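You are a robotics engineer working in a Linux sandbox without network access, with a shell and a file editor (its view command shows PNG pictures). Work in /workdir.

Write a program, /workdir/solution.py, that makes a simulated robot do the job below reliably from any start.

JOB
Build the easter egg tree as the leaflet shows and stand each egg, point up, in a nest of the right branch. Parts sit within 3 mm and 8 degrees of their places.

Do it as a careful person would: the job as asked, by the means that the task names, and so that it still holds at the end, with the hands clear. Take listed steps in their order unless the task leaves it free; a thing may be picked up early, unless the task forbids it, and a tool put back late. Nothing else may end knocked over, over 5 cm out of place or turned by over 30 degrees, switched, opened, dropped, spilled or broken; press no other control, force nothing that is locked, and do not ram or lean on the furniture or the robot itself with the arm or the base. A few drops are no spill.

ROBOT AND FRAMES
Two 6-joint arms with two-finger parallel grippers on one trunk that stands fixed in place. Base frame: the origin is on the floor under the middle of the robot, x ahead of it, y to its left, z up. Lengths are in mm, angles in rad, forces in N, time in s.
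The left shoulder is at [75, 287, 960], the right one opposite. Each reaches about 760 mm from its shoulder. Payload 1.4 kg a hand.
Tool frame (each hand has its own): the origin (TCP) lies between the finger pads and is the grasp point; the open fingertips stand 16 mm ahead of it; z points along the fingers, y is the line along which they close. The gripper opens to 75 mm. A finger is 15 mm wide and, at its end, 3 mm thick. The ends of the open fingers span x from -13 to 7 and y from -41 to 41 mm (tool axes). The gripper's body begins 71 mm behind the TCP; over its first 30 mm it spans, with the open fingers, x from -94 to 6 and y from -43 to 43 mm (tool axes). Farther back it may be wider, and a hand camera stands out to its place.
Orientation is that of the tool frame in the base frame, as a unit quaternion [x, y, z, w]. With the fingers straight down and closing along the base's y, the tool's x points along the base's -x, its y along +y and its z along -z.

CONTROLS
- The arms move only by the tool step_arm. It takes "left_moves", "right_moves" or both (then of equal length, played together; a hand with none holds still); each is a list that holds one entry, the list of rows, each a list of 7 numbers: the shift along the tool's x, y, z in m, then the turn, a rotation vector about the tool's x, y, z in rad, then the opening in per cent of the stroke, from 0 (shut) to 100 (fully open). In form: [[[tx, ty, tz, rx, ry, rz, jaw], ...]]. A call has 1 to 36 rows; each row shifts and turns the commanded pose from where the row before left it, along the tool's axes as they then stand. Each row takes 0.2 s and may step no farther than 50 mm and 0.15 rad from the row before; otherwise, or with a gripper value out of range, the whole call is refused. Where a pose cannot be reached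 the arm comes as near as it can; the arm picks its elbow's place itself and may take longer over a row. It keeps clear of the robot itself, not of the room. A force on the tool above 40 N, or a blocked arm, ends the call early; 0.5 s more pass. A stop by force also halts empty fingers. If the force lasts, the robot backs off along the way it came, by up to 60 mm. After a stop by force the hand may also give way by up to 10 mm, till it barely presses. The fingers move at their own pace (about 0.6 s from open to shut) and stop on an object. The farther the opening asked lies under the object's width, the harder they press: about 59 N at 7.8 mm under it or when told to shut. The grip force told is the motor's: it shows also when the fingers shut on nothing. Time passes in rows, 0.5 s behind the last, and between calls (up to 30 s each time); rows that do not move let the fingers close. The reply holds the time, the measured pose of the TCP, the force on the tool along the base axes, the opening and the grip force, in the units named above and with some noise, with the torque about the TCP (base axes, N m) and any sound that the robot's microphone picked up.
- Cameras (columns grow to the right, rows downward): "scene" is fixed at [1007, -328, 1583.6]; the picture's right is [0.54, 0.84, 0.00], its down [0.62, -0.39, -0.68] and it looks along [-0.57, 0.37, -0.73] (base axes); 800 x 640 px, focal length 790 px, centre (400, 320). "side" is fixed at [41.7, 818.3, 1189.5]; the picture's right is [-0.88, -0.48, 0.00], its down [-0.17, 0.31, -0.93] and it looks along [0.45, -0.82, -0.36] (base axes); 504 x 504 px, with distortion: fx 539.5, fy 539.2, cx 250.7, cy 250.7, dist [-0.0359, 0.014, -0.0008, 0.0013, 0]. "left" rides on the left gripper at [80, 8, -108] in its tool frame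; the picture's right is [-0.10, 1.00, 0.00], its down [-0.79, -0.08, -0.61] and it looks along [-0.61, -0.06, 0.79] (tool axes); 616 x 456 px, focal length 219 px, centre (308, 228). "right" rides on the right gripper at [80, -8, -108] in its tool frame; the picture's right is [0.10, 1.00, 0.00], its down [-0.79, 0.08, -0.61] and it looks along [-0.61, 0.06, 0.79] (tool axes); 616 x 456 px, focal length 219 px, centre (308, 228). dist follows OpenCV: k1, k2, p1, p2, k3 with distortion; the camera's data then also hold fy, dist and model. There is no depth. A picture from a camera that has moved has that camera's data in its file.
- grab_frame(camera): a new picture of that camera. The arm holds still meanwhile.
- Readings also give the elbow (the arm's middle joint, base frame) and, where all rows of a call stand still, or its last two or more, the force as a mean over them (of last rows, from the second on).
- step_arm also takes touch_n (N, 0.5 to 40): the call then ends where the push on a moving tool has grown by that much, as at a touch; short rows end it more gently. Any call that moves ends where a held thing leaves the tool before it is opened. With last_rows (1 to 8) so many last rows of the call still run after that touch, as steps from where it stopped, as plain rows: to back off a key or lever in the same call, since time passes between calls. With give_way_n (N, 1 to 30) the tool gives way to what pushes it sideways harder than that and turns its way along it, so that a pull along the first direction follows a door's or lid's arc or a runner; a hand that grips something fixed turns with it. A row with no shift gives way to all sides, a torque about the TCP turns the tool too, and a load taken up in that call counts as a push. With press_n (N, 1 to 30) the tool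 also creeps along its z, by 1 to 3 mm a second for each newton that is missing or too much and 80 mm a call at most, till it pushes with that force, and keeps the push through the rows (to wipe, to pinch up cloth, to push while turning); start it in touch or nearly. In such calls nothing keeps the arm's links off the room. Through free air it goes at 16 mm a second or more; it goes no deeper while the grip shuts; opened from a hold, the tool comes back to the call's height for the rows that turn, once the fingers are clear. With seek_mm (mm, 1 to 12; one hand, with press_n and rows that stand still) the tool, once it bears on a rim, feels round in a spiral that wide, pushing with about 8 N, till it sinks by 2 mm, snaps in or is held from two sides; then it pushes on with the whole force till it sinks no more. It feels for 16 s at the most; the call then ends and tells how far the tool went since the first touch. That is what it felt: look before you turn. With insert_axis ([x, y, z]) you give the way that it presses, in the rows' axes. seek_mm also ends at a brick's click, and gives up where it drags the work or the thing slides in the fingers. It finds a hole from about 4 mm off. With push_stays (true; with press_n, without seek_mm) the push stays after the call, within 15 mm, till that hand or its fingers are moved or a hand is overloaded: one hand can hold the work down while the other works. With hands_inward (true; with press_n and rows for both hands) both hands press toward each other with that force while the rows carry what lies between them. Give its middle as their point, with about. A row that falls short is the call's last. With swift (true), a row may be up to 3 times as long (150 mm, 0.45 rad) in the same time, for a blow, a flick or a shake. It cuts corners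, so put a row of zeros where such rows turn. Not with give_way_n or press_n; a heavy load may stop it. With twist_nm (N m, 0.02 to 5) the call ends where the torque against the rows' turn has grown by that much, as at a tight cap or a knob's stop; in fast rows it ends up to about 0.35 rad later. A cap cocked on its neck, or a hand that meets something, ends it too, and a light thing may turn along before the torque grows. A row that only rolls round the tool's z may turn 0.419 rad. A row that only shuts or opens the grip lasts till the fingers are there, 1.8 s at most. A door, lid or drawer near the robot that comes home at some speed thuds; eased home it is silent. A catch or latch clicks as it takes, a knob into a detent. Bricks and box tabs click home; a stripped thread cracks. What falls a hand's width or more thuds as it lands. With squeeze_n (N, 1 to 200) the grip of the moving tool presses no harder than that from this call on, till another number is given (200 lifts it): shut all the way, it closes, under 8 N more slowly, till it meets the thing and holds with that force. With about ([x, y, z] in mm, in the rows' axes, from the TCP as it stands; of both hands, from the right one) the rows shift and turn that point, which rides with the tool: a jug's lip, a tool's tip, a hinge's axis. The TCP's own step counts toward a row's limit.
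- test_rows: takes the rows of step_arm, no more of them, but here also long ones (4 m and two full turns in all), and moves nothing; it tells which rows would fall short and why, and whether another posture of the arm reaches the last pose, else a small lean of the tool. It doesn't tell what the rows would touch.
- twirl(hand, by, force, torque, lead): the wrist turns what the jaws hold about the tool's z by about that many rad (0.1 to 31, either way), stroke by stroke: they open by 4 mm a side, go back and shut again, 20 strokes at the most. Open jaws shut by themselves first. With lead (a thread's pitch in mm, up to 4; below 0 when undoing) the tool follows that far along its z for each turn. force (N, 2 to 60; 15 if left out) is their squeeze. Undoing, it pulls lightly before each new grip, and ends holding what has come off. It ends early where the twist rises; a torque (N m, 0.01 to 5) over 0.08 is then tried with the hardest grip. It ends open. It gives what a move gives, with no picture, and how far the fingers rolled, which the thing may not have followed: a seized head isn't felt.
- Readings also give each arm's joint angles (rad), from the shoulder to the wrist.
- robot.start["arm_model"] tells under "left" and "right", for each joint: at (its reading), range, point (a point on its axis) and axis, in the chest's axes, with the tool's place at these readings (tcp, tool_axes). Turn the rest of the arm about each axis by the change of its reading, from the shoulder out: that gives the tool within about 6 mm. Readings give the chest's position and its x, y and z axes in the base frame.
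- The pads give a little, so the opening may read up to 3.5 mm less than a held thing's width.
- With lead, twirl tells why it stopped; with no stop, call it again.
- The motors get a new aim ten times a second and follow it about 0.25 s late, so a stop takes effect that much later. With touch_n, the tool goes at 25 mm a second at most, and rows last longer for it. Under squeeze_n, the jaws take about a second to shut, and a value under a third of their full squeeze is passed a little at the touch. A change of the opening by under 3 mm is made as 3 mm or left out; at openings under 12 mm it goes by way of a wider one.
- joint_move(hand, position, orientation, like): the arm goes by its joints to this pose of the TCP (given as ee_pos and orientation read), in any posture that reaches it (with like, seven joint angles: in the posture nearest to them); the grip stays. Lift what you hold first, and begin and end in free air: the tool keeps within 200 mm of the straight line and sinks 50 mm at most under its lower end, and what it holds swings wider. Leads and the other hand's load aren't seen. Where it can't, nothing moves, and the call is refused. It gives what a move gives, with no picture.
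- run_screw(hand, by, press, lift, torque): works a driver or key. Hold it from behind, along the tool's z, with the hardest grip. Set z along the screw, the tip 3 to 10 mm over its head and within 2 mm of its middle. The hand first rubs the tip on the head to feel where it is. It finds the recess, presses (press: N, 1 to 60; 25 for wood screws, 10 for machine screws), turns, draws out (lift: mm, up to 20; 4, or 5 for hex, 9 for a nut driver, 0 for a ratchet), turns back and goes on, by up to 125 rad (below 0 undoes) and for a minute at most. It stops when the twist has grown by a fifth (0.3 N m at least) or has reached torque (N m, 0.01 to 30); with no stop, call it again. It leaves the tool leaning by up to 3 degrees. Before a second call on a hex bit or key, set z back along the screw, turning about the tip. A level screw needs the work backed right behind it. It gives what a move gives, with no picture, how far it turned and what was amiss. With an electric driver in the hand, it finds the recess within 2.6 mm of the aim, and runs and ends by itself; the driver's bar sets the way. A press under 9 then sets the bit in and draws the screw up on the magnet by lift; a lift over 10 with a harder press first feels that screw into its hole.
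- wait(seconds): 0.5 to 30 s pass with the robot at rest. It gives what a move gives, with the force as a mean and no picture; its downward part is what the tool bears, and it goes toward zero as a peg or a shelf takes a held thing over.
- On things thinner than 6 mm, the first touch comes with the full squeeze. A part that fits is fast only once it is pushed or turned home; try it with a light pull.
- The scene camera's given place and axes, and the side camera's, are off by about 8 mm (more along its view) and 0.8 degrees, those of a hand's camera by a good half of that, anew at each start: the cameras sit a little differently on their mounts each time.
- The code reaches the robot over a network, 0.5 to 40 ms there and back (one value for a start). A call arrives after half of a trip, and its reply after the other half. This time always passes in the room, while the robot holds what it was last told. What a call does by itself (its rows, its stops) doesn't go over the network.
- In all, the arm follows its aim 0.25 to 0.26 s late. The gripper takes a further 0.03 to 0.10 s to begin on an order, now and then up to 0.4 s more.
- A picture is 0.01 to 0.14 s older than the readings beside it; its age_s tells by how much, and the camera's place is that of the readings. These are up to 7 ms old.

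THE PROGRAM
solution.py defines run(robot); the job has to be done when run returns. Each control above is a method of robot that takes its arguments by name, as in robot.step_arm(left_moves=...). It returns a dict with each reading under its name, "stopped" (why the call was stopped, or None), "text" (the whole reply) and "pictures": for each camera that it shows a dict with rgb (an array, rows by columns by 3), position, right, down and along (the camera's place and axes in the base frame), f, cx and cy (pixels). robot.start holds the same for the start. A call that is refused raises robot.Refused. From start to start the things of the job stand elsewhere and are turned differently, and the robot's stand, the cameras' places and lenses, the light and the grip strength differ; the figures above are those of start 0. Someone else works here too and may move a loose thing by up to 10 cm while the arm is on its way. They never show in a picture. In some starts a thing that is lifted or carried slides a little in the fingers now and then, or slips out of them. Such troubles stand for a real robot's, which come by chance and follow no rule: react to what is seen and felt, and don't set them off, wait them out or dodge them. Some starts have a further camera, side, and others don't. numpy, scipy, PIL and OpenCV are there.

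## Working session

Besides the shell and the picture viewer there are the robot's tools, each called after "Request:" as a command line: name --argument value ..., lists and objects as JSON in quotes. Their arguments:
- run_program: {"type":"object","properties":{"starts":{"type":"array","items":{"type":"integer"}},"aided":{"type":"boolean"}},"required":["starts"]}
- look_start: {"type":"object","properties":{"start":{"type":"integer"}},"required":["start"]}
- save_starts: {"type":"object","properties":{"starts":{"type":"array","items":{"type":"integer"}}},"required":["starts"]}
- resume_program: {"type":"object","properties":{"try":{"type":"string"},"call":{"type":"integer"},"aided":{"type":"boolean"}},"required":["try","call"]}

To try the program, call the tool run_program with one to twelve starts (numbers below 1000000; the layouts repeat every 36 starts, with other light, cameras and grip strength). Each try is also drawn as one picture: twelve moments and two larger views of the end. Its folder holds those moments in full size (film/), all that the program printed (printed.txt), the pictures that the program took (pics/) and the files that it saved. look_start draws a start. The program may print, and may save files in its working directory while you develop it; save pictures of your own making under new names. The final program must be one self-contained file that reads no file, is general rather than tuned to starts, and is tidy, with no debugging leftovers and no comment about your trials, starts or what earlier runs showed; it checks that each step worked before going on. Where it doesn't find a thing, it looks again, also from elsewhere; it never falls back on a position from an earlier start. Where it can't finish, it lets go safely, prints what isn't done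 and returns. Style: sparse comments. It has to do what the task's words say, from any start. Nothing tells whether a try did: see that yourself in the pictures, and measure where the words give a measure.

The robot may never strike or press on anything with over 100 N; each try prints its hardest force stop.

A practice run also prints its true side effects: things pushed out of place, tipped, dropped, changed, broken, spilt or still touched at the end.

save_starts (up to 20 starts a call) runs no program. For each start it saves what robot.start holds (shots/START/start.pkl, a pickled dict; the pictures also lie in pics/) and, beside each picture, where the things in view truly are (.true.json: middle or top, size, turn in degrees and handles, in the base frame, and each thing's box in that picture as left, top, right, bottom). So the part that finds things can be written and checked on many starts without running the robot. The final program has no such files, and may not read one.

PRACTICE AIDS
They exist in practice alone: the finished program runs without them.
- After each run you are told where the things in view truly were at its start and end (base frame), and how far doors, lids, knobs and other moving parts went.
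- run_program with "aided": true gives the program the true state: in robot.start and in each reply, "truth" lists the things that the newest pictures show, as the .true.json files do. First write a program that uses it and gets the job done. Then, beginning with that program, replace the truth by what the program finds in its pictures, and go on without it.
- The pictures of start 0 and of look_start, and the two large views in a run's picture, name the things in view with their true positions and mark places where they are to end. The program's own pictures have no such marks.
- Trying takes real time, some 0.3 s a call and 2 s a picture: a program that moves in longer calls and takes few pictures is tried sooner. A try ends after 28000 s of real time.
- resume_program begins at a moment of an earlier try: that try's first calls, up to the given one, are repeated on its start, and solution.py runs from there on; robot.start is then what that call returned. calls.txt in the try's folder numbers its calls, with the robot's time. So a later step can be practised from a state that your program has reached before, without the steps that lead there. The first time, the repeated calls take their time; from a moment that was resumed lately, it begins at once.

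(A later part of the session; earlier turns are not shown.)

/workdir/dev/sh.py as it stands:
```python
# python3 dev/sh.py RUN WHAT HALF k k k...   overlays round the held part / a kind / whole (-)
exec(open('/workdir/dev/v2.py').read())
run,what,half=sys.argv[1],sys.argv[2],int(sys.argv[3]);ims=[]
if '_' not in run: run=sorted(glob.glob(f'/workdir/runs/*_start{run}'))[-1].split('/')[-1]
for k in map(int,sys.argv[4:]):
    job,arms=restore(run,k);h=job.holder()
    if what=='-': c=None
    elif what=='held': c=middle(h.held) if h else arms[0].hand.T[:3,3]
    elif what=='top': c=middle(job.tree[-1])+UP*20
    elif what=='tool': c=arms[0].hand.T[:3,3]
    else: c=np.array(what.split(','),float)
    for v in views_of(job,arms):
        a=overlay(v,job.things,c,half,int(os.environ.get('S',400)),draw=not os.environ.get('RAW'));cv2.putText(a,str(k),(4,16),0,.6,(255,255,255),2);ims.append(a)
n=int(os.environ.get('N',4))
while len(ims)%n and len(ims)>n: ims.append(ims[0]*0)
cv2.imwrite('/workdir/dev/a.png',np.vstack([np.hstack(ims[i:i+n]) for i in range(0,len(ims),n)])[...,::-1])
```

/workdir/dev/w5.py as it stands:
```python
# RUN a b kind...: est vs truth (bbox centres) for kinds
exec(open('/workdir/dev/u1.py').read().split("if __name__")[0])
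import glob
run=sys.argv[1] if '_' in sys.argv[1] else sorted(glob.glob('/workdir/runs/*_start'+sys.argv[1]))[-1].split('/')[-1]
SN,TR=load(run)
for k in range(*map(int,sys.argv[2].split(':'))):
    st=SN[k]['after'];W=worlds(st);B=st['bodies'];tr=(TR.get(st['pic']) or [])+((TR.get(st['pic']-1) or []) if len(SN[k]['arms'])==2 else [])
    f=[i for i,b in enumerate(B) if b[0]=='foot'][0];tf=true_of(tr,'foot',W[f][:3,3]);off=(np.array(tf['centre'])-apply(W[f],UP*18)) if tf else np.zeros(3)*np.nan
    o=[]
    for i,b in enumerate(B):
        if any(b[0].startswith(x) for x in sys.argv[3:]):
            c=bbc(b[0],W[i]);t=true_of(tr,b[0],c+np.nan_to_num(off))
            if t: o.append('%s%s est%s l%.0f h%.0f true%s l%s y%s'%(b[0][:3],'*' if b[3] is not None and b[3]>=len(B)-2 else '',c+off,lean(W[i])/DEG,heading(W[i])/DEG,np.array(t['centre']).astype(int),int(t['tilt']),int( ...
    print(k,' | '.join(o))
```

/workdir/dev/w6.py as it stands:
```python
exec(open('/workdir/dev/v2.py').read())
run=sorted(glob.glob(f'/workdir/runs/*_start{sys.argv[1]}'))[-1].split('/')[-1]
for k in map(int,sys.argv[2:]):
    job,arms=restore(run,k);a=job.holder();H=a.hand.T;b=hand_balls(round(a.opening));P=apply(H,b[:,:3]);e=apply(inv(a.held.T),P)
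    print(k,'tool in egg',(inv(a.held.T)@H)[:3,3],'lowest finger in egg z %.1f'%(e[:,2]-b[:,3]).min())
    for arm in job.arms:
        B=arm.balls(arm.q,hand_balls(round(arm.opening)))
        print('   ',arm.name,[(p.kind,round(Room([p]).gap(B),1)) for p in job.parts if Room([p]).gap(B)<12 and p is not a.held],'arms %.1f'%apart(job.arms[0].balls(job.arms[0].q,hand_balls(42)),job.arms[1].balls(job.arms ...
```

```bash
cd /workdir; export OMP_NUM_THREADS=1; sed -n 645,718p runs/014_start123/log.txt | grep -v "search 0.0" | cut -c1-170 | head -48; sed -n 490,512p runs/014_start116/log.txt | grep -v "search 0.0" | cut -c1-170
```

```text
[490 771s]   hit l err [-3.5  1.2 -2.7]
[491 773s]   hit l err [-2.8  1.1 -4.1]
[492 775s]   hit l err [-1.6  0.5 -1.1]
[493 777s]   hit l err [-0.9  1.2 -0.8]
[494 779s]   hit l err [-1.7  0.2 -0.8]
[496 779s] look#132 l 0.6mm 0.2deg m0.67 r 1.0mm 0.2deg m0.51 held [ 0.  -0.2 -0. ] [-0.2 -0.  -0.2] be:97/89 bi:264/55 0.9s
[497 782s]   hit l err [-1.2  0.4  0.8]
[498 783s]   hit l err [ 0.2  0.1 -0.4]
[500 783s] look#133 l 0.3mm 0.1deg m0.63 r 0.5mm 0.1deg m0.57 held [0.1 0.  0.1] [ 0.1 -0.1 -0.3] be:98/95 bi:239/57 0.8s
[500 783s] PUT blue egg on middle branch [-0.2 -0.5  0.8] lean 0.1 hd -0.3 holds True | tree leans [1.6 1.6 0.8 2.  2.8 1.2 0.3 1.8 1.6]
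[500 783s] plan 0.4s blue egg [464.4 -93.  751.9] lean 0.0 hd -1.3 cost 3.0 right to middle branch [308.6 163.1 866.4] tilt -50 rough 0
[501 788s] travel 0.2s right err [ 0.3 -1.5 -0.3]
[502 788s] look#134 r 4.6mm 0.7deg m0.53  0.4s
[503 790s]   line r err [ 1.  -3.8 -0.4] F [-6.4 -0.2  2. ]
[504 792s]   line r err [-0.4 -3.6  0.4] F [-0.9 -1.8  2.7]
[505 792s] look#135 r 2.7mm 0.4deg m0.45  0.4s
[505 792s]   tilt blue egg share 1.00 q 0.20 [29.9  8.2 29.6] lean 105.0 hd -153.9 0.3s
[505 792s]   lying blue egg share 0.80 [463.  -71.5 779. ] lean 104.1 hd -60.6
[505 792s] >> the blue egg is turned otherwise than it seemed
[506 798s] watch 0.6s right True eye-target [ -95.7 -104.6  162. ]
[507 798s] look#136 r 2.4mm 0.3deg m0.54 be:49/55 0.4s
[507 798s]   lying blue egg share 0.88 [485.1 -68.5 779. ] lean 104.0 hd -128.4
[507 798s] STUDY blue egg [485.1 -68.5 779. ] lean 104.0 hd -128.4
[507 798s] plan 18.2s blue egg [485.1 -68.5 779. ] lean 104.0 hd -128.4 cost 22.6 right to board [289.9 -86.5 778.8] tilt 90 rough 0
[508 819s] travel 0.2s right err [0.1 0.  1.1]
[509 819s] look#137 r 1.0mm 0.2deg m0.55 be:86/57 0.4s
[509 819s]   lying blue egg share 0.74 [470.1 -61.8 779. ] lean 104.1 hd -96.3
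[509 819s] >> the blue egg is turned otherwise than it seemed
[510 824s] watch 0.6s right True eye-target [-175.9  -11.   114.3]
[511 824s] look#138 r 1.5mm 0.3deg m0.45 be:44/39 1.4s
[511 824s]   lying blue egg share 0.60 [451.2 -73.6 779.1] lean 103.7 hd -37.9
[511 824s] STUDY blue egg [451.2 -73.6 779.1] lean 103.7 hd -37.9
[511 824s] plan 5.5s blue egg [451.2 -73.6 779.1] lean 103.7 hd -37.9 cost 10.6 right to middle branch [308.5 162.3 867.2] tilt -90 rough 0
[512 835s] travel 0.3s right err [-0.4 -0.9  0.7]
[513 835s] look#139 r 2.4mm 0.5deg m0.52 be:90/53 0.3s
[513 835s]   lying blue egg share 0.89 [465.2 -91.7 752. ] lean 0.1 hd 2.5
[513 835s] >> the blue egg is turned otherwise than it seemed
[513 835s] plan 0.4s blue egg [465.2 -91.7 752. ] lean 0.1 hd 2.5 cost 2.9 right to middle branch [308.7 162.2 866.5] tilt -50 rough 0
[514 843s] travel 0.3s right err [ 0.1 -3.  -3.1]
[515 843s] look#140 r 3.5mm 0.1deg m0.50  0.4s
[516 845s]   line r err [ 1.  -2.4 -0.1] F [ 0.7 -0.2  2.6]
[517 845s] look#141 r 1.9mm 0.3deg m0.47 fo:48/56 0.4s
[517 845s]   tilt blue egg share 0.82 q 0.54 [-13.5  -4.4  52.5] lean 151.6 hd -144.9 0.4s
[517 845s]   lying blue egg share 0.69 [472.7 -75.  778.9] lean 104.3 hd -120.8
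[517 845s] >> the blue egg is turned otherwise than it seemed
[518 851s] watch 0.6s right True eye-target [-135.2   30.9  161.4]
[519 851s]   tipping short branch [ 0.2 -2.6 -0. ]
[519 851s] look#142 r 1.1mm 0.2deg m0.50 tp:20/45 be:49/47 fo:39/51 0.6s
[379 602s] travel 0.3s right err [-0.9  0.9 -2.1]
[381 602s] look#119 r 3.0mm 0.3deg m0.71 l 1.2mm 0.1deg m0.59 held [-0.   0.8  1. ] [-0.3  0.6  0.1] re:59/42 be:18/44 re:98/82 bi:29/45 0.9s
[381 602s]   tilt red egg share 0.86 q 1.25 [0. 0. 0.] lean 0.0 hd -0.0 0.3s
[382 604s]   line r err [-2.1  0.8 -5. ] F [ 8.4  0.7 -0.6]
[384 604s] look#120 r 1.8mm 0.1deg m0.78 l 0.1mm 0.0deg m0.59 held [-0.   0.2 -0. ] [-0.1  0.3  0.2] re:56/48 be:18/44 re:79/78 1.0s
[385 607s]   hit r err [ 0.1 -0.8  1.7]
[386 609s]   hit r err [-0.3 -0.1  8.7]
[387 611s]   hit r err [-0.6 -0.4  7.2]
[388 613s]   hit r err [-0.2  0.   6.7]
[390 613s]   tipping long branch [ 0.3 -2.   0. ]
[390 613s] look#121 r 2.1mm 0.1deg m0.70 l 4.5mm 1.3deg m0.61 held [-0.2  0.  -0.2] [ 0.1  0.1 -0.1] re:57/33 re:66/73 2.2s
[390 613s]   slid red egg share 0.74 by 0.0
[391 617s]   hit r err [-0.7  0.2  4.3]
[392 619s]   hit r err [-1.2  0.3  3.2]
[393 621s]   hit r err [-0.8  0.3  1.9]
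[395 621s] look#122 r 1.9mm 0.1deg m0.72 l 3.0mm 0.8deg m0.59 held [-0.2 -0.1 -0.1] [ 0.2  0.  -0.1] re:57/47 be:20/50 tp:37/59 re:69/67 0.8s
[395 621s]   slid red egg share 0.65 by 0.0
[395 621s]   tilt red egg share 0.82 q 1.02 [-5.7 -7.9  3.3] lean 30.2 hd 0.4 0.4s
[396 624s]   line r err [ 0.5  0.6 -3.7] F [-0.8 -0.6 -3. ]
[396 624s] >> the red egg has turned in the fingers
[397 624s] look#123 r 1.4mm 0.2deg m0.78 held [ 0.9 -0.5  0.2] [-1.  -1.2  1. ] re:73/90 0.4s
[397 624s]   tilt red egg share 0.89 q 1.30 [0. 0. 0.] lean 0.0 hd -0.0 0.2s
```

```bash
cd /workdir; export OMP_NUM_THREADS=1; S=420 N=3 python3 dev/sh.py 123 464,-93,779 70 134 135 136 137 140 141; python3 dev/w5.py 123 134:142 blue | cut -c1-170
```

```text
134 blu est[475.8 158.5 891. ] l2 h-2 true[476 161 889] l2 y-84 | blu est[461.2 -92.8 782.5] l0 h-1 true[470 -90 779] l0 y-90
135 blu est[475.3 159.5 891. ] l2 h-2 true[475 161 889] l2 y-84 | blu est[461.2 -92.8 782.5] l0 h-1 true[470 -90 779] l0 y-90
136 blu est[475.5 159.2 891.9] l2 h-2 true[475 161 889] l2 y-84 | blu est[471.2 -90.9 775.5] l104 h-61 true[470 -90 779] l0 y-90
137 blu est[474.7 159.5 892.5] l2 h-2 true[475 161 889] l2 y-85 | blu est[464.1 -87.6 775.5] l104 h-126 true[470 -90 779] l0 y-90
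138 blu est[475.7 160.1 892.1] l3 h-1 true[475 161 889] l2 y-85 | blu est[464.2 -86.8 775.4] l104 h-96 true[470 -90 779] l0 y-90
139 blu est[475.8 160.1 891.4] l3 h-1 true[475 161 889] l2 y-85 | blu est[467.2 -90.7 775.8] l104 h-37 true[470 -90 779] l0 y-90
140 blu est[474.7 159.6 892.4] l2 h-1 true[475 161 889] l2 y-85 | blu est[461.3 -91.  782.5] l0 h2 true[470 -90 779] l0 y-90
141 blu est[473.9 159.3 892.2] l1 h-1 true[475 161 889] l2 y-85 | blu est[461.3 -91.  782.5] l0 h2 true[470 -90 779] l0 y-90
```

View /workdir/dev/a.png

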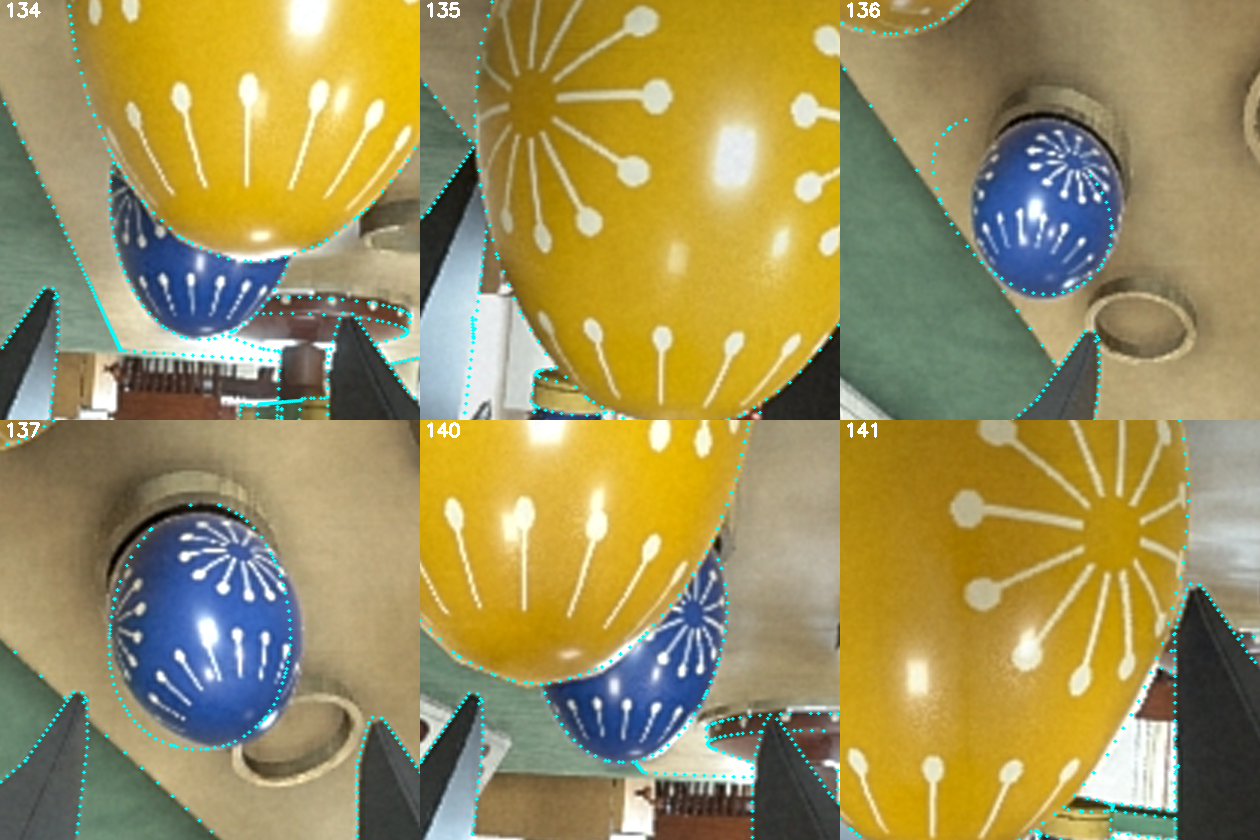

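```bash
cd /workdir; export OMP_NUM_THREADS=1; python3 dev/w5.py 116 112:124 red long | cut -c1-210; python3 dev/w6.py 116 113 120 121; sed -n 462,489p runs/014_start116/log.txt | grep -v "search 0.0" | cut -c1-170; S=320 N=4 python3 dev/sh.py 116 held 60 119 120 121 122
```

```text
112 red* est[486.   71.5 844.1] l0 h-28 true[489  73 840] l15 y-164 | lon est[491.1 -38.5 824.5] l4 h92 true[490 -38 821] l4 y-90 | red est[ 576.8 -213.1  782.6] l0 h-2 true[ 570 -215  779] l0 y-90
113 red* est[487.3  71.5 841.4] l0 h-28 true[490  73 837] l15 y-164 | lon est[491.5 -37.9 824.6] l5 h92 true[490 -38 821] l5 y-91 | red est[ 576.7 -213.1  782.6] l0 h-2 true[ 570 -215  779] l0 y-90
114 red* est[487.9  71.5 840.1] l0 h-29 true[491  73 836] l15 y-164 | lon est[491.5 -37.9 824.7] l6 h92 true[490 -38 822] l6 y-90 | red est[ 576.7 -213.1  782.6] l0 h-2 true[ 570 -215  779] l0 y-90
115 red est[487.1  74.2 837.4] l6 h-29 true[491  73 837] l15 y-164 | lon est[490.7 -37.7 824. ] l6 h92 true[490 -38 822] l6 y-90 | red est[ 577.2 -213.9  782.6] l0 h-2 true[ 570 -215  779] l0 y-90
116 red est[487.7  73.7 838.6] l5 h-29 true[491  73 837] l15 y-164 | lon est[491.  -38.1 824.4] l5 h92 true[490 -38 821] l6 y-90 | red est[ 577.1 -213.6  782.6] l0 h-2 true[ 570 -215  779] l0 y-90
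117 red est[487.7  74.1 839.9] l5 h-29 true[491  73 837] l15 y-164 | lon est[490.9 -37.6 825. ] l5 h92 true[490 -38 821] l5 y-90 | red est[ 577.1 -213.6  782.6] l0 h-2 true[ 570 -215  779] l0 y-90
118 red est[487.7  73.5 839.6] l5 h-29 true[491  73 837] l15 y-164 | lon est[490.9 -38.2 824.9] l5 h92 true[490 -38 821] l5 y-90 | red est[ 577.7 -215.1  782.3] l1 h-2 true[ 571 -216  780] l2 y-90
119 red est[488.1  73.3 838.7] l5 h-29 true[491  72 837] l15 y-164 | lon est[490.8 -38.3 824.8] l5 h92 true[491 -38 821] l5 y-90 | red* est[ 497.2 -147.   882.7] l1 h32 true[ 493 -146  878] l2 y-56
120 red est[487.8  73.5 838.9] l5 h-29 true[492  72 837] l15 y-164 | lon est[490.5 -38.1 824.9] l5 h92 true[491 -38 821] l5 y-90 | red* est[ 493.7 -147.   866.8] l1 h32 true[ 490 -147  863] l2 y-56
121 red est[490.6  72.9 843.5] l3 h-30 true[494  71 842] l16 y-164 | lon est[491.2 -38.1 824.4] l3 h91 true[491 -39 821] l3 y-91 | red* est[ 494.4 -148.5  855.2] l1 h31 true[ 491 -150  851] l1 y-57
122 red est[492.   70.8 846.9] l1 h-31 true[496  70 846] l16 y-164 | lon est[491.  -39.6 823.8] l1 h90 true[491 -41 820] l1 y-92 | red* est[ 493.5 -150.2  849.9] l1 h31 true[ 490 -150  846] l1 y-57
123 red est[490.4  71.7 844.9] l2 h-30 true[494  70 843] l15 y-164 | lon est[490.9 -39.1 823.8] l2 h91 true[491 -40 821] l2 y-91 | red* est[ 495.6 -145.5  871.4] l30 h33 true[ 492 -150  868] l1 y-57
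113 tool in egg [-1.21  1.81 27.38] lowest finger in egg z -20.3
    left [('long branch', np.float64(4.0))] arms 73.5 [-0.27  0.55  2.16 -0.61  0.75  0.28]
    right [] arms 73.5 [ 0.88  0.44  1.87  0.28 -0.2  -0.26]
120 tool in egg [-2.81 -4.87 32.65] lowest finger in egg z 15.3
    left [('red egg', np.float64(-1.6)), ('long branch', np.float64(3.9))] arms 163.3 [-0.28  0.55  2.15 -0.62  0.74  0.28]
    right [('long branch', np.float64(11.1))] arms 163.3 [ 0.23  0.81  1.14  1.16 -0.5  -1.32]
121 tool in egg [-2.66 -4.83 32.89] lowest finger in egg z 15.5
    left [('red egg', np.float64(-1.9)), ('long branch', np.float64(4.5))] arms 163.4 [-0.27  0.55  2.15 -0.63  0.75  0.29]
    right [('short branch', np.float64(8.8)), ('long branch', np.float64(4.1))] arms 163.4 [ 0.22  0.81  1.21  1.08 -0.51 -1.32]
[356 566s]   slid red egg share 0.77 by -0.0
[357 568s]   hit l err [1.6 1.4 0.6]
[358 570s]   hit l err [ 0.7 -0.3  0.6]
[360 570s] look#111 l 0.7mm 0.1deg m0.58 r 0.5mm 0.1deg m0.62 held [-0.2  0.1  0.1] [ 0.  -0.1 -0.1] re:84/71 0.9s
[360 570s]   slid red egg share 0.73 by -0.0
[361 573s]   hit l err [-0.7  0.2 -0.1]
[363 573s] look#112 l 0.5mm 0.2deg m0.57 r 0.4mm 0.1deg m0.58 held [-0.2  0.  -0. ] [-0.1 -0.1 -0.1] re:85/75 ha:157/59 0.8s
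[364 576s]   hit l err [ 0.1  0.3 -0.2]
[366 576s] look#113 l 0.3mm 0.1deg m0.63 r 0.3mm 0.0deg m0.52 held [ 0.1 -0.  -0.1] [-0.1 -0.1 -0.2] re:79/75 be:18/56 ha:158/59 0.6s
[366 576s]   slid red egg share 0.76 by -0.0
[367 579s]   hit l err [ 0.1 -0.2  0.1]
[369 579s] look#114 l 0.4mm 0.2deg m0.61 r 0.3mm 0.0deg m0.55 held [-0.   0.  -0.1] [-0.1 -0.1 -0.4] re:81/74 be:18/50 ha:159/58 0.7s
[369 579s]   slid red egg share 0.76 by -0.0
[369 579s] PUT red egg on long branch [ 0.3 -0.9  2.1] lean 0.3 hd -120.8 holds True | tree leans [3.  5.9 5.8 6.  5.3 6.2 4.4]
[369 579s] plan 0.6s red egg [ 588.5 -205.2  752. ] lean 0.1 hd -1.9 cost 0.9 right to long branch [ 507.7 -139.7  829.8] tilt -30 rough 0
[370 588s] travel 1.0s right err [ 1.  -2.1 -3.1]
[371 588s] look#115 r 4.9mm 0.3deg m0.59  0.4s
[372 590s]   line r err [-0.   1.7  2.2] F [-0.7  0.7  2.6]
[373 590s] look#116 r 1.0mm 0.0deg m0.58  0.5s
[374 593s]   hit r err [-0.2 -1.4  1.7]
[375 593s]   tipping long branch [-0.1  0.3 -0. ]
[375 593s] look#117 r 0.7mm 0.1deg m0.62  1.0s
[376 596s]   grip r (20,) 41.2 16.6
[377 596s] look#118 r 1.0mm 0.1deg m0.59 held [ 0.1 -0.6 -0.2] [ 1.3  0.4 -0. ]  0.4s
[378 598s]   line r err [-1.5 -0.5 -4.4] F [-0.1 -0.1 -4.1]
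```

View /workdir/dev/a.png

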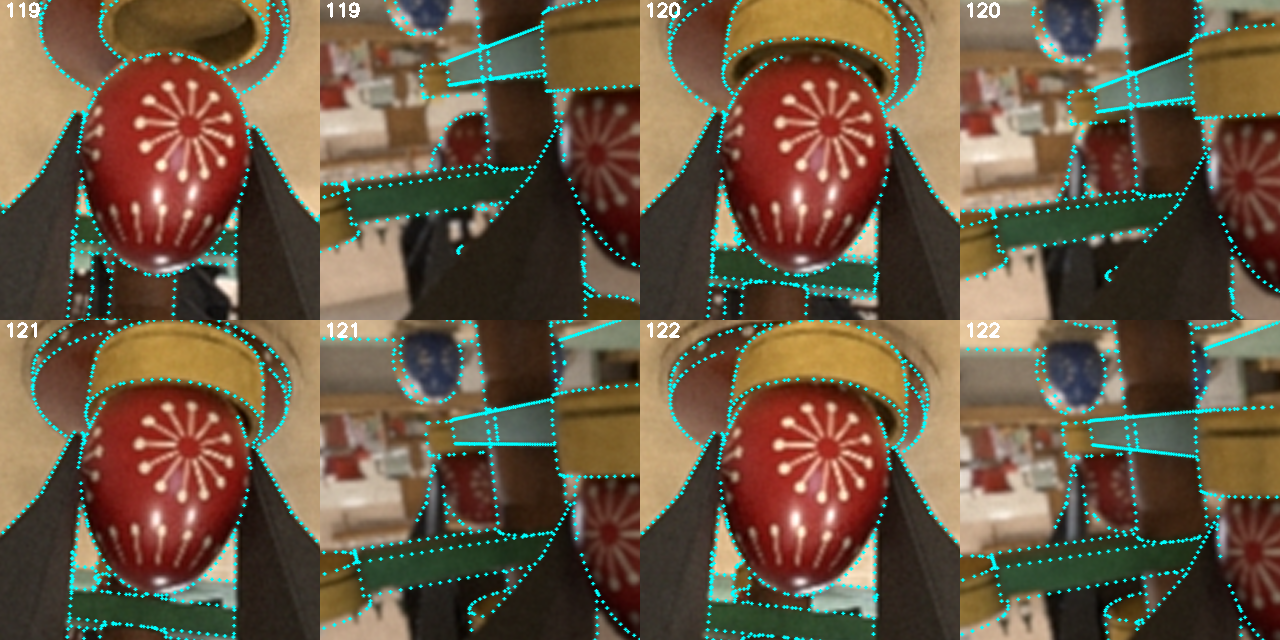

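```bash
cd /workdir; ls; wc -l src/*.py; cp -rn src src_v5; cat build.sh; cat src/a_geom.py
```

```text
__pycache__
build.sh
dev
pics
runs
shots
solution.py
src
src_v1
src_v2
src_v3
src_v4
start0
    80 src/a_geom.py
   179 src/b_shapes.py
   503 src/c_vision.py
   258 src/d_arm.py
   181 src/e_plan.py
   804 src/f_job.py
  2005 total
#!/bin/bash
cd /workdir
cat src/a_geom.py src/b_shapes.py src/c_vision.py src/d_arm.py src/e_plan.py src/f_job.py > dev/clean.py
if [ "$1" = final ]; then cp dev/clean.py solution.py; else cat dev/clean.py dev/hooks.py $1 > solution.py; fi
python3 -m py_compile solution.py && wc -l dev/clean.py
from collections import Counter
from functools import cache
from itertools import product, takewhile
from types import SimpleNamespace

import cv2
import numpy as np
from scipy import ndimage
from scipy.linalg import block_diag
from scipy.spatial import ConvexHull
from scipy.spatial.distance import cdist
from scipy.spatial.transform import Rotation

DEG = np.pi / 180
UP = np.array([0.0, 0.0, 1.0])


# ---------------------------------------------------------------- poses

def turn(axis, angle):
    c, s = np.cos(angle), np.sin(angle)
    i, j = (axis + 1) % 3, (axis + 2) % 3
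    R = np.eye(3)
    R[i, i] = R[j, j] = c
    R[j, i], R[i, j] = s, -s
    return R


def pose(p=(0, 0, 0), R=np.eye(3)):
    T = np.eye(4)
    T[:3, :3], T[:3, 3] = R, p
    return T


def upright(p, yaw=0.0):
    return pose(p, turn(2, yaw))


def inv(T):
    return pose(-T[:3, :3].T @ T[:3, 3], T[:3, :3].T)


def apply(T, points):
    return np.asarray(points) @ T[:3, :3].T + T[:3, 3]


def rotvec(R):
    return Rotation.from_matrix(R).as_rotvec()


def screw(d):
    return pose(d[:3], Rotation.from_rotvec(d[3:]).as_matrix())


def twist(T):
    return np.r_[T[:3, 3], rotvec(T[:3, :3])]


def shifted(T, d):
    return pose(T[:3, 3] + d, T[:3, :3])


def lean(T):
    return np.arccos(np.clip(T[2, 2], -1, 1))


def heading(T):
    return np.arctan2(T[1, 0] - T[0, 1], T[0, 0] + T[1, 1])


def wrap(angle, period=2 * np.pi):
    return (angle + period / 2) % period - period / 2


def unit(v):
    return v / np.maximum(np.linalg.norm(v, axis=-1, keepdims=True), 1e-9)


def skew(v):
    return np.array([[0, -v[2], v[1]], [v[2], 0, -v[0]], [-v[1], v[0], 0]])
```

```bash
cd /workdir; cat src/b_shapes.py
```

```text
# ---------------------------------------------------------------- shapes (mm)

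class Solid:
    """A convex piece of one stuff. Only its edges within the heights `span` are looked for in pictures."""

    def __init__(self, points, stuff, span=(-np.inf, np.inf)):
        points = np.asarray(points, float)
        hull = ConvexHull(points)
        self.planes, face = np.unique(hull.equations.round(4), axis=0, return_inverse=True)
        i, k = np.nonzero((hull.neighbors > np.arange(len(face))[:, None]) & (face[hull.neighbors] != face[:, None]))
        self.ends = points[np.c_[hull.simplices[i, (k + 1) % 3], hull.simplices[i, (k + 2) % 3]]]
        self.faces = np.c_[face[i], face[hull.neighbors[i, k]]]
        self.sharp = self.planes[self.faces, :3].prod(1).sum(1) < 0.5
        self.triangles, self.normals = points[hull.simplices], hull.equations[:, :3]
        self.points, self.stuff, self.span = points[hull.vertices], STUFFS.index(stuff), span
        self.centre = (points.min(0) + points.max(0)) / 2
        self.radius = np.linalg.norm(points - self.centre, axis=1).max()

    def distance(self, points):
        return (points @ self.planes[:, :3].T + self.planes[:, 3]).max(1)


def box(x, y, z):
    return [(a, b, c) for a in x for b in y for c in z]


def lathe(profile, x=0.0, n=28):
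    a = np.arange(n) * 2 * np.pi / n
    return np.concatenate([np.c_[x + r * np.cos(a), r * np.sin(a), np.full(n, z)] for r, z in profile])


def slab(outline, half):
    return [(x, y, z) for x, z in outline for y in (-half, half)]


def peg(z0, z1):
    return Solid(box((-6.1, 6.1), (-6.1, 6.1), (z0, z1)), 'trunk')


def board_shape():
    rim = ((2.3, 0), (0.7, -0.7), (0, -2.3), (0, -9.5), (0.9, -11.3))
    return [Solid([p for cut, z in rim for p in box((cut - 149.8, 149.8 - cut), (cut - 370, 370 - cut), (z,))], 'board')]


def foot_shape():
    return [Solid(lathe([(60.8, 7.3), (59.5, 15.5), (29.3, FOOT_TOP)], n=48), 'foot'), Solid(lathe([(67, 0), (67, 6.8)]), 'board', UNSEEN)]


def branch_shape(reach):
    bar = [box(side * np.array(x), side * np.array(y), (0, BAR_TOP - 0.2))
           for side in (-1, 1) for x, y in (((7, reach - 21), (-12.3, 12.3)), ((-7, 7), (7, 12.3)))]
    return [Solid(points, 'branch') for points in bar] + [
        Solid(lathe([(22.2, 0.6), (22.9, 6), (22.9, NEST_TOP)], x), 'nest') for x in (-reach, reach)]


def egg_shape(stuff):
    a = np.linspace(0.2, np.pi - 0.2, 13)
    width = 20.85 * np.sin(a) * (1 + 0.14 * np.cos(a) + 0.05 * np.cos(a) ** 2)
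    return [Solid(lathe(zip(width, 27.4 - 28 * np.cos(a)), n=20), stuff)]


def bird_shape():
    tail = [(-24.5, 56.5), (-28.7, 50), (-19.5, 32), (-11, 42)]
    belly = [(-19.5, 32), (-10, 25), (0.8, 22.7), (10.5, 23.7), (21, 33), (5, 43.3), (-11, 42)]
    head = [(21, 33), (22.7, 47), (22, 54.5), (17, 59.7), (9.5, 54.5), (5, 43.3)]
    beak = [(22.7, 47), (28, 51.5), (22, 54.5)]
    return [Solid(slab(WING, 7.4), 'red'), Solid(lathe([(13.5, 0), (13.5, 21.8), (11.5, 24.3)]), 'bird')] + [
        Solid(slab(outline, 7.2), 'bird') for outline in (tail, belly, head, beak)]


def hand_shape(opening):
    solids = [Solid(box((-94, 6), (-46, 46), (-101, -68)), 'grip', UNSEEN),
              Solid(lathe([(33, -101), (33, -200)], -44, 8), 'grip', UNSEEN),
              Solid(box((-20, 92), (-20, 20), (-140, -103)), 'grip', UNSEEN)]
    for side in (-1, 1):
        rings = [box((back, 6.5), side * (opening / 2 + np.array([-0.4, thick])), (z,)) for z, back, thick in
                 ((14, -5.5, 2.2), (-11, -24.3, 6.4), (-37, -43, 16.7), (-58, -92, 24), (-80, -94, 24))]
        solids += [Solid(a + b, 'grip', (-28, 20)) for a, b in zip(rings, rings[1:])]
    return solids


# Log colour beside that of the board (red over green, green over blue, brightness): the path that shade and gloss
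# take each stuff along, and the spread about it. The grip stands for all that is grey.
COLOURS = {
    'table': ([(-0.30, -0.08, -0.55), (-0.30, -0.12, -0.27), (-0.27, -0.14, -0.1)], (0.032, 0.034, 0.2)),
    'board': ([(0.03, 0.05, -0.25), (0, 0, 0), (-0.04, -0.05, 0.15)], (0.018, 0.024, 0.16)),
    'trunk': ([(0.29, 0.22, -1.12), (0.18, 0, -0.75)], (0.033, 0.045, 0.3)),
    'foot': ([(0.53, 0.19, -1.2), (0.31, -0.06, -0.8), (0.03, -0.21, -0.2)], (0.06, 0.045, 0.22)),
    'branch': ([(-0.25, 0.05, -0.2), (-0.5, 0.15, -0.8), (-0.47, 0.22, -1.2)], (0.08, 0.065, 0.22)),
    'nest': ([(0.04, 0.3, -0.15), (0.14, 0.46, -1.0)], (0.028, 0.07, 0.24)),
    'red': ([(0.5, 0, -0.8), (1.03, -0.09, -1.0), (0.2, -0.21, -0.1)], (0.11, 0.08, 0.24)),
    'blue': ([(-0.13, -0.38, -0.5), (-0.28, -0.63, -0.66), (-0.55, -0.85, -0.72)], (0.055, 0.045, 0.33)),
    'yellow': ([(0.04, 0.3, 0), (0.13, 0.7, -0.5), (0.14, 1.2, -0.55)], (0.04, 0.14, 0.28)),
    'bird': ([(0.08, 0.14, -0.7), (-0.06, -0.05, 0.1)], (0.022, 0.032, 0.24)),
    'grip': ([(-0.03, -0.12, -1.3), (-0.14, -0.28, -0.9), (-0.09, -0.23, 0.2)], (0.04, 0.05, 0.45)),
}
STUFFS = list(COLOURS)
PALE, REDS, GREENS, OCHRES = ([STUFFS.index(stuff) for stuff in kin.split()]
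                              for kin in ('board bird', 'red foot trunk', 'table branch', 'nest yellow trunk'))
UNSEEN = (0, 0)
BOARD_LEVEL, FOOT_TOP, TRUNK_TOP, BAR_TOP, NEST_TOP, NEST_FLOOR, EGG_BELLY = 752.0, 26.0, 34.0, 12.0, 17.3, 5.7, 22.0
WING = [(-14.6, 38.7), (8.2, 33.5), (-3.1, 27.1)]
REACH = {'long branch': 110.0, 'middle branch': 85.0, 'short branch': 57.0}
EGGS = {'red egg': 'long branch', 'blue egg': 'middle branch', 'yellow egg': 'short branch'}
PEGS = {'peg': (FOOT_TOP, 42.0), 'trunk piece': (TRUNK_TOP, 62.0)}
SHAPES = {
    'board': board_shape(),
    'foot': foot_shape(),
    'peg': [peg(FOOT_TOP + 1.2, 42)],
    'trunk piece': [Solid(lathe([(13.55, 0), (13.55, TRUNK_TOP)]), 'trunk'), peg(TRUNK_TOP, 62)],
    'bird': bird_shape(),
    'forearm': [Solid(lathe([(42, -30), (42, 300)], n=8), 'grip', UNSEEN)],
    **{kind: branch_shape(reach) for kind, reach in REACH.items()},
    **{kind: egg_shape(kind.split()[0]) for kind in EGGS},
}


class Body:
    """A pose on a parent (None: the room), with its covariance in the body's own axes."""

    def __init__(self, T, spread=(1, 1, 1, 1, 1, 1), parent=None):
        self.put(T, spread, parent)

    @property
    def T(self):
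        return self.parent.T @ self.local if self.parent else self.local

    def put(self, T, spread, parent=None):
        self.parent, self.local, self.cov = parent, inv(parent.T) @ T if parent else T, np.zeros((6, 6))
        self.loosen(spread)

    def loosen(self, spread):
        """Add doubt: mm along and degrees about the base axes."""
        R = np.kron(np.eye(2), self.T[:3, :3])
        self.cov = self.cov + R.T @ np.diag((np.array(spread) * np.repeat([1, DEG], 3)) ** 2) @ R

    def tether(self, place, spread):
        """Take it to lie within `spread` mm of this place on its parent, whatever earlier pictures seemed to show."""
        self.local = pose(place, self.local[:3, :3])
        self.cov = block_diag(np.diag(np.square(spread)), self.cov[3:, 3:])

    def chain(self):
        return [self] + (self.parent.chain() if self.parent else [])

    def levelled(self):
        """The pose that it would have if neither it nor anything under it leaned."""
        T = upright(self.local[:3, 3], heading(self.local))
        return self.parent.levelled() @ T if self.parent else T


class Thing(Body):
    def __init__(self, kind, T, spread, parent=None):
        super().__init__(T, spread, parent)
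        self.kind, self.solids = kind, SHAPES.get(kind)


def cast(things, eye, rays):
    """Where rays from the eye first meet the things: depth, index of the thing, stuff and surface normal."""
    n = len(rays)
    depth, owner, stuff, normal = np.full(n, 1e4), np.full(n, -1), np.zeros(n, int), np.zeros((n, 3))
    for index, thing in enumerate(things):
        T = thing.T
        origin, local = apply(inv(T), eye), rays @ T[:3, :3]
        for solid in thing.solids:
            to = solid.centre - origin
            near = np.flatnonzero(to @ to - np.maximum(local @ to, 0) ** 2 < solid.radius ** 2)
            if not len(near):
                continue
            slope = local[near] @ solid.planes[:, :3].T
            t = -(solid.planes[:, :3] @ origin + solid.planes[:, 3]) / np.where(slope == 0, 1e-12, slope)
            enter = np.where(slope < 0, t, -np.inf)
            first = enter.max(1)
            hit = (first < np.where(slope < 0, np.inf, t).min(1)) & (first > 20) & (first < depth[near])
            k = near[hit]
            depth[k], owner[k], stuff[k] = first[hit], index, solid.stuff
            normal[k] = solid.planes[enter[hit].argmax(1), :3] @ T[:3, :3].T
    return depth, owner, stuff, normal
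```

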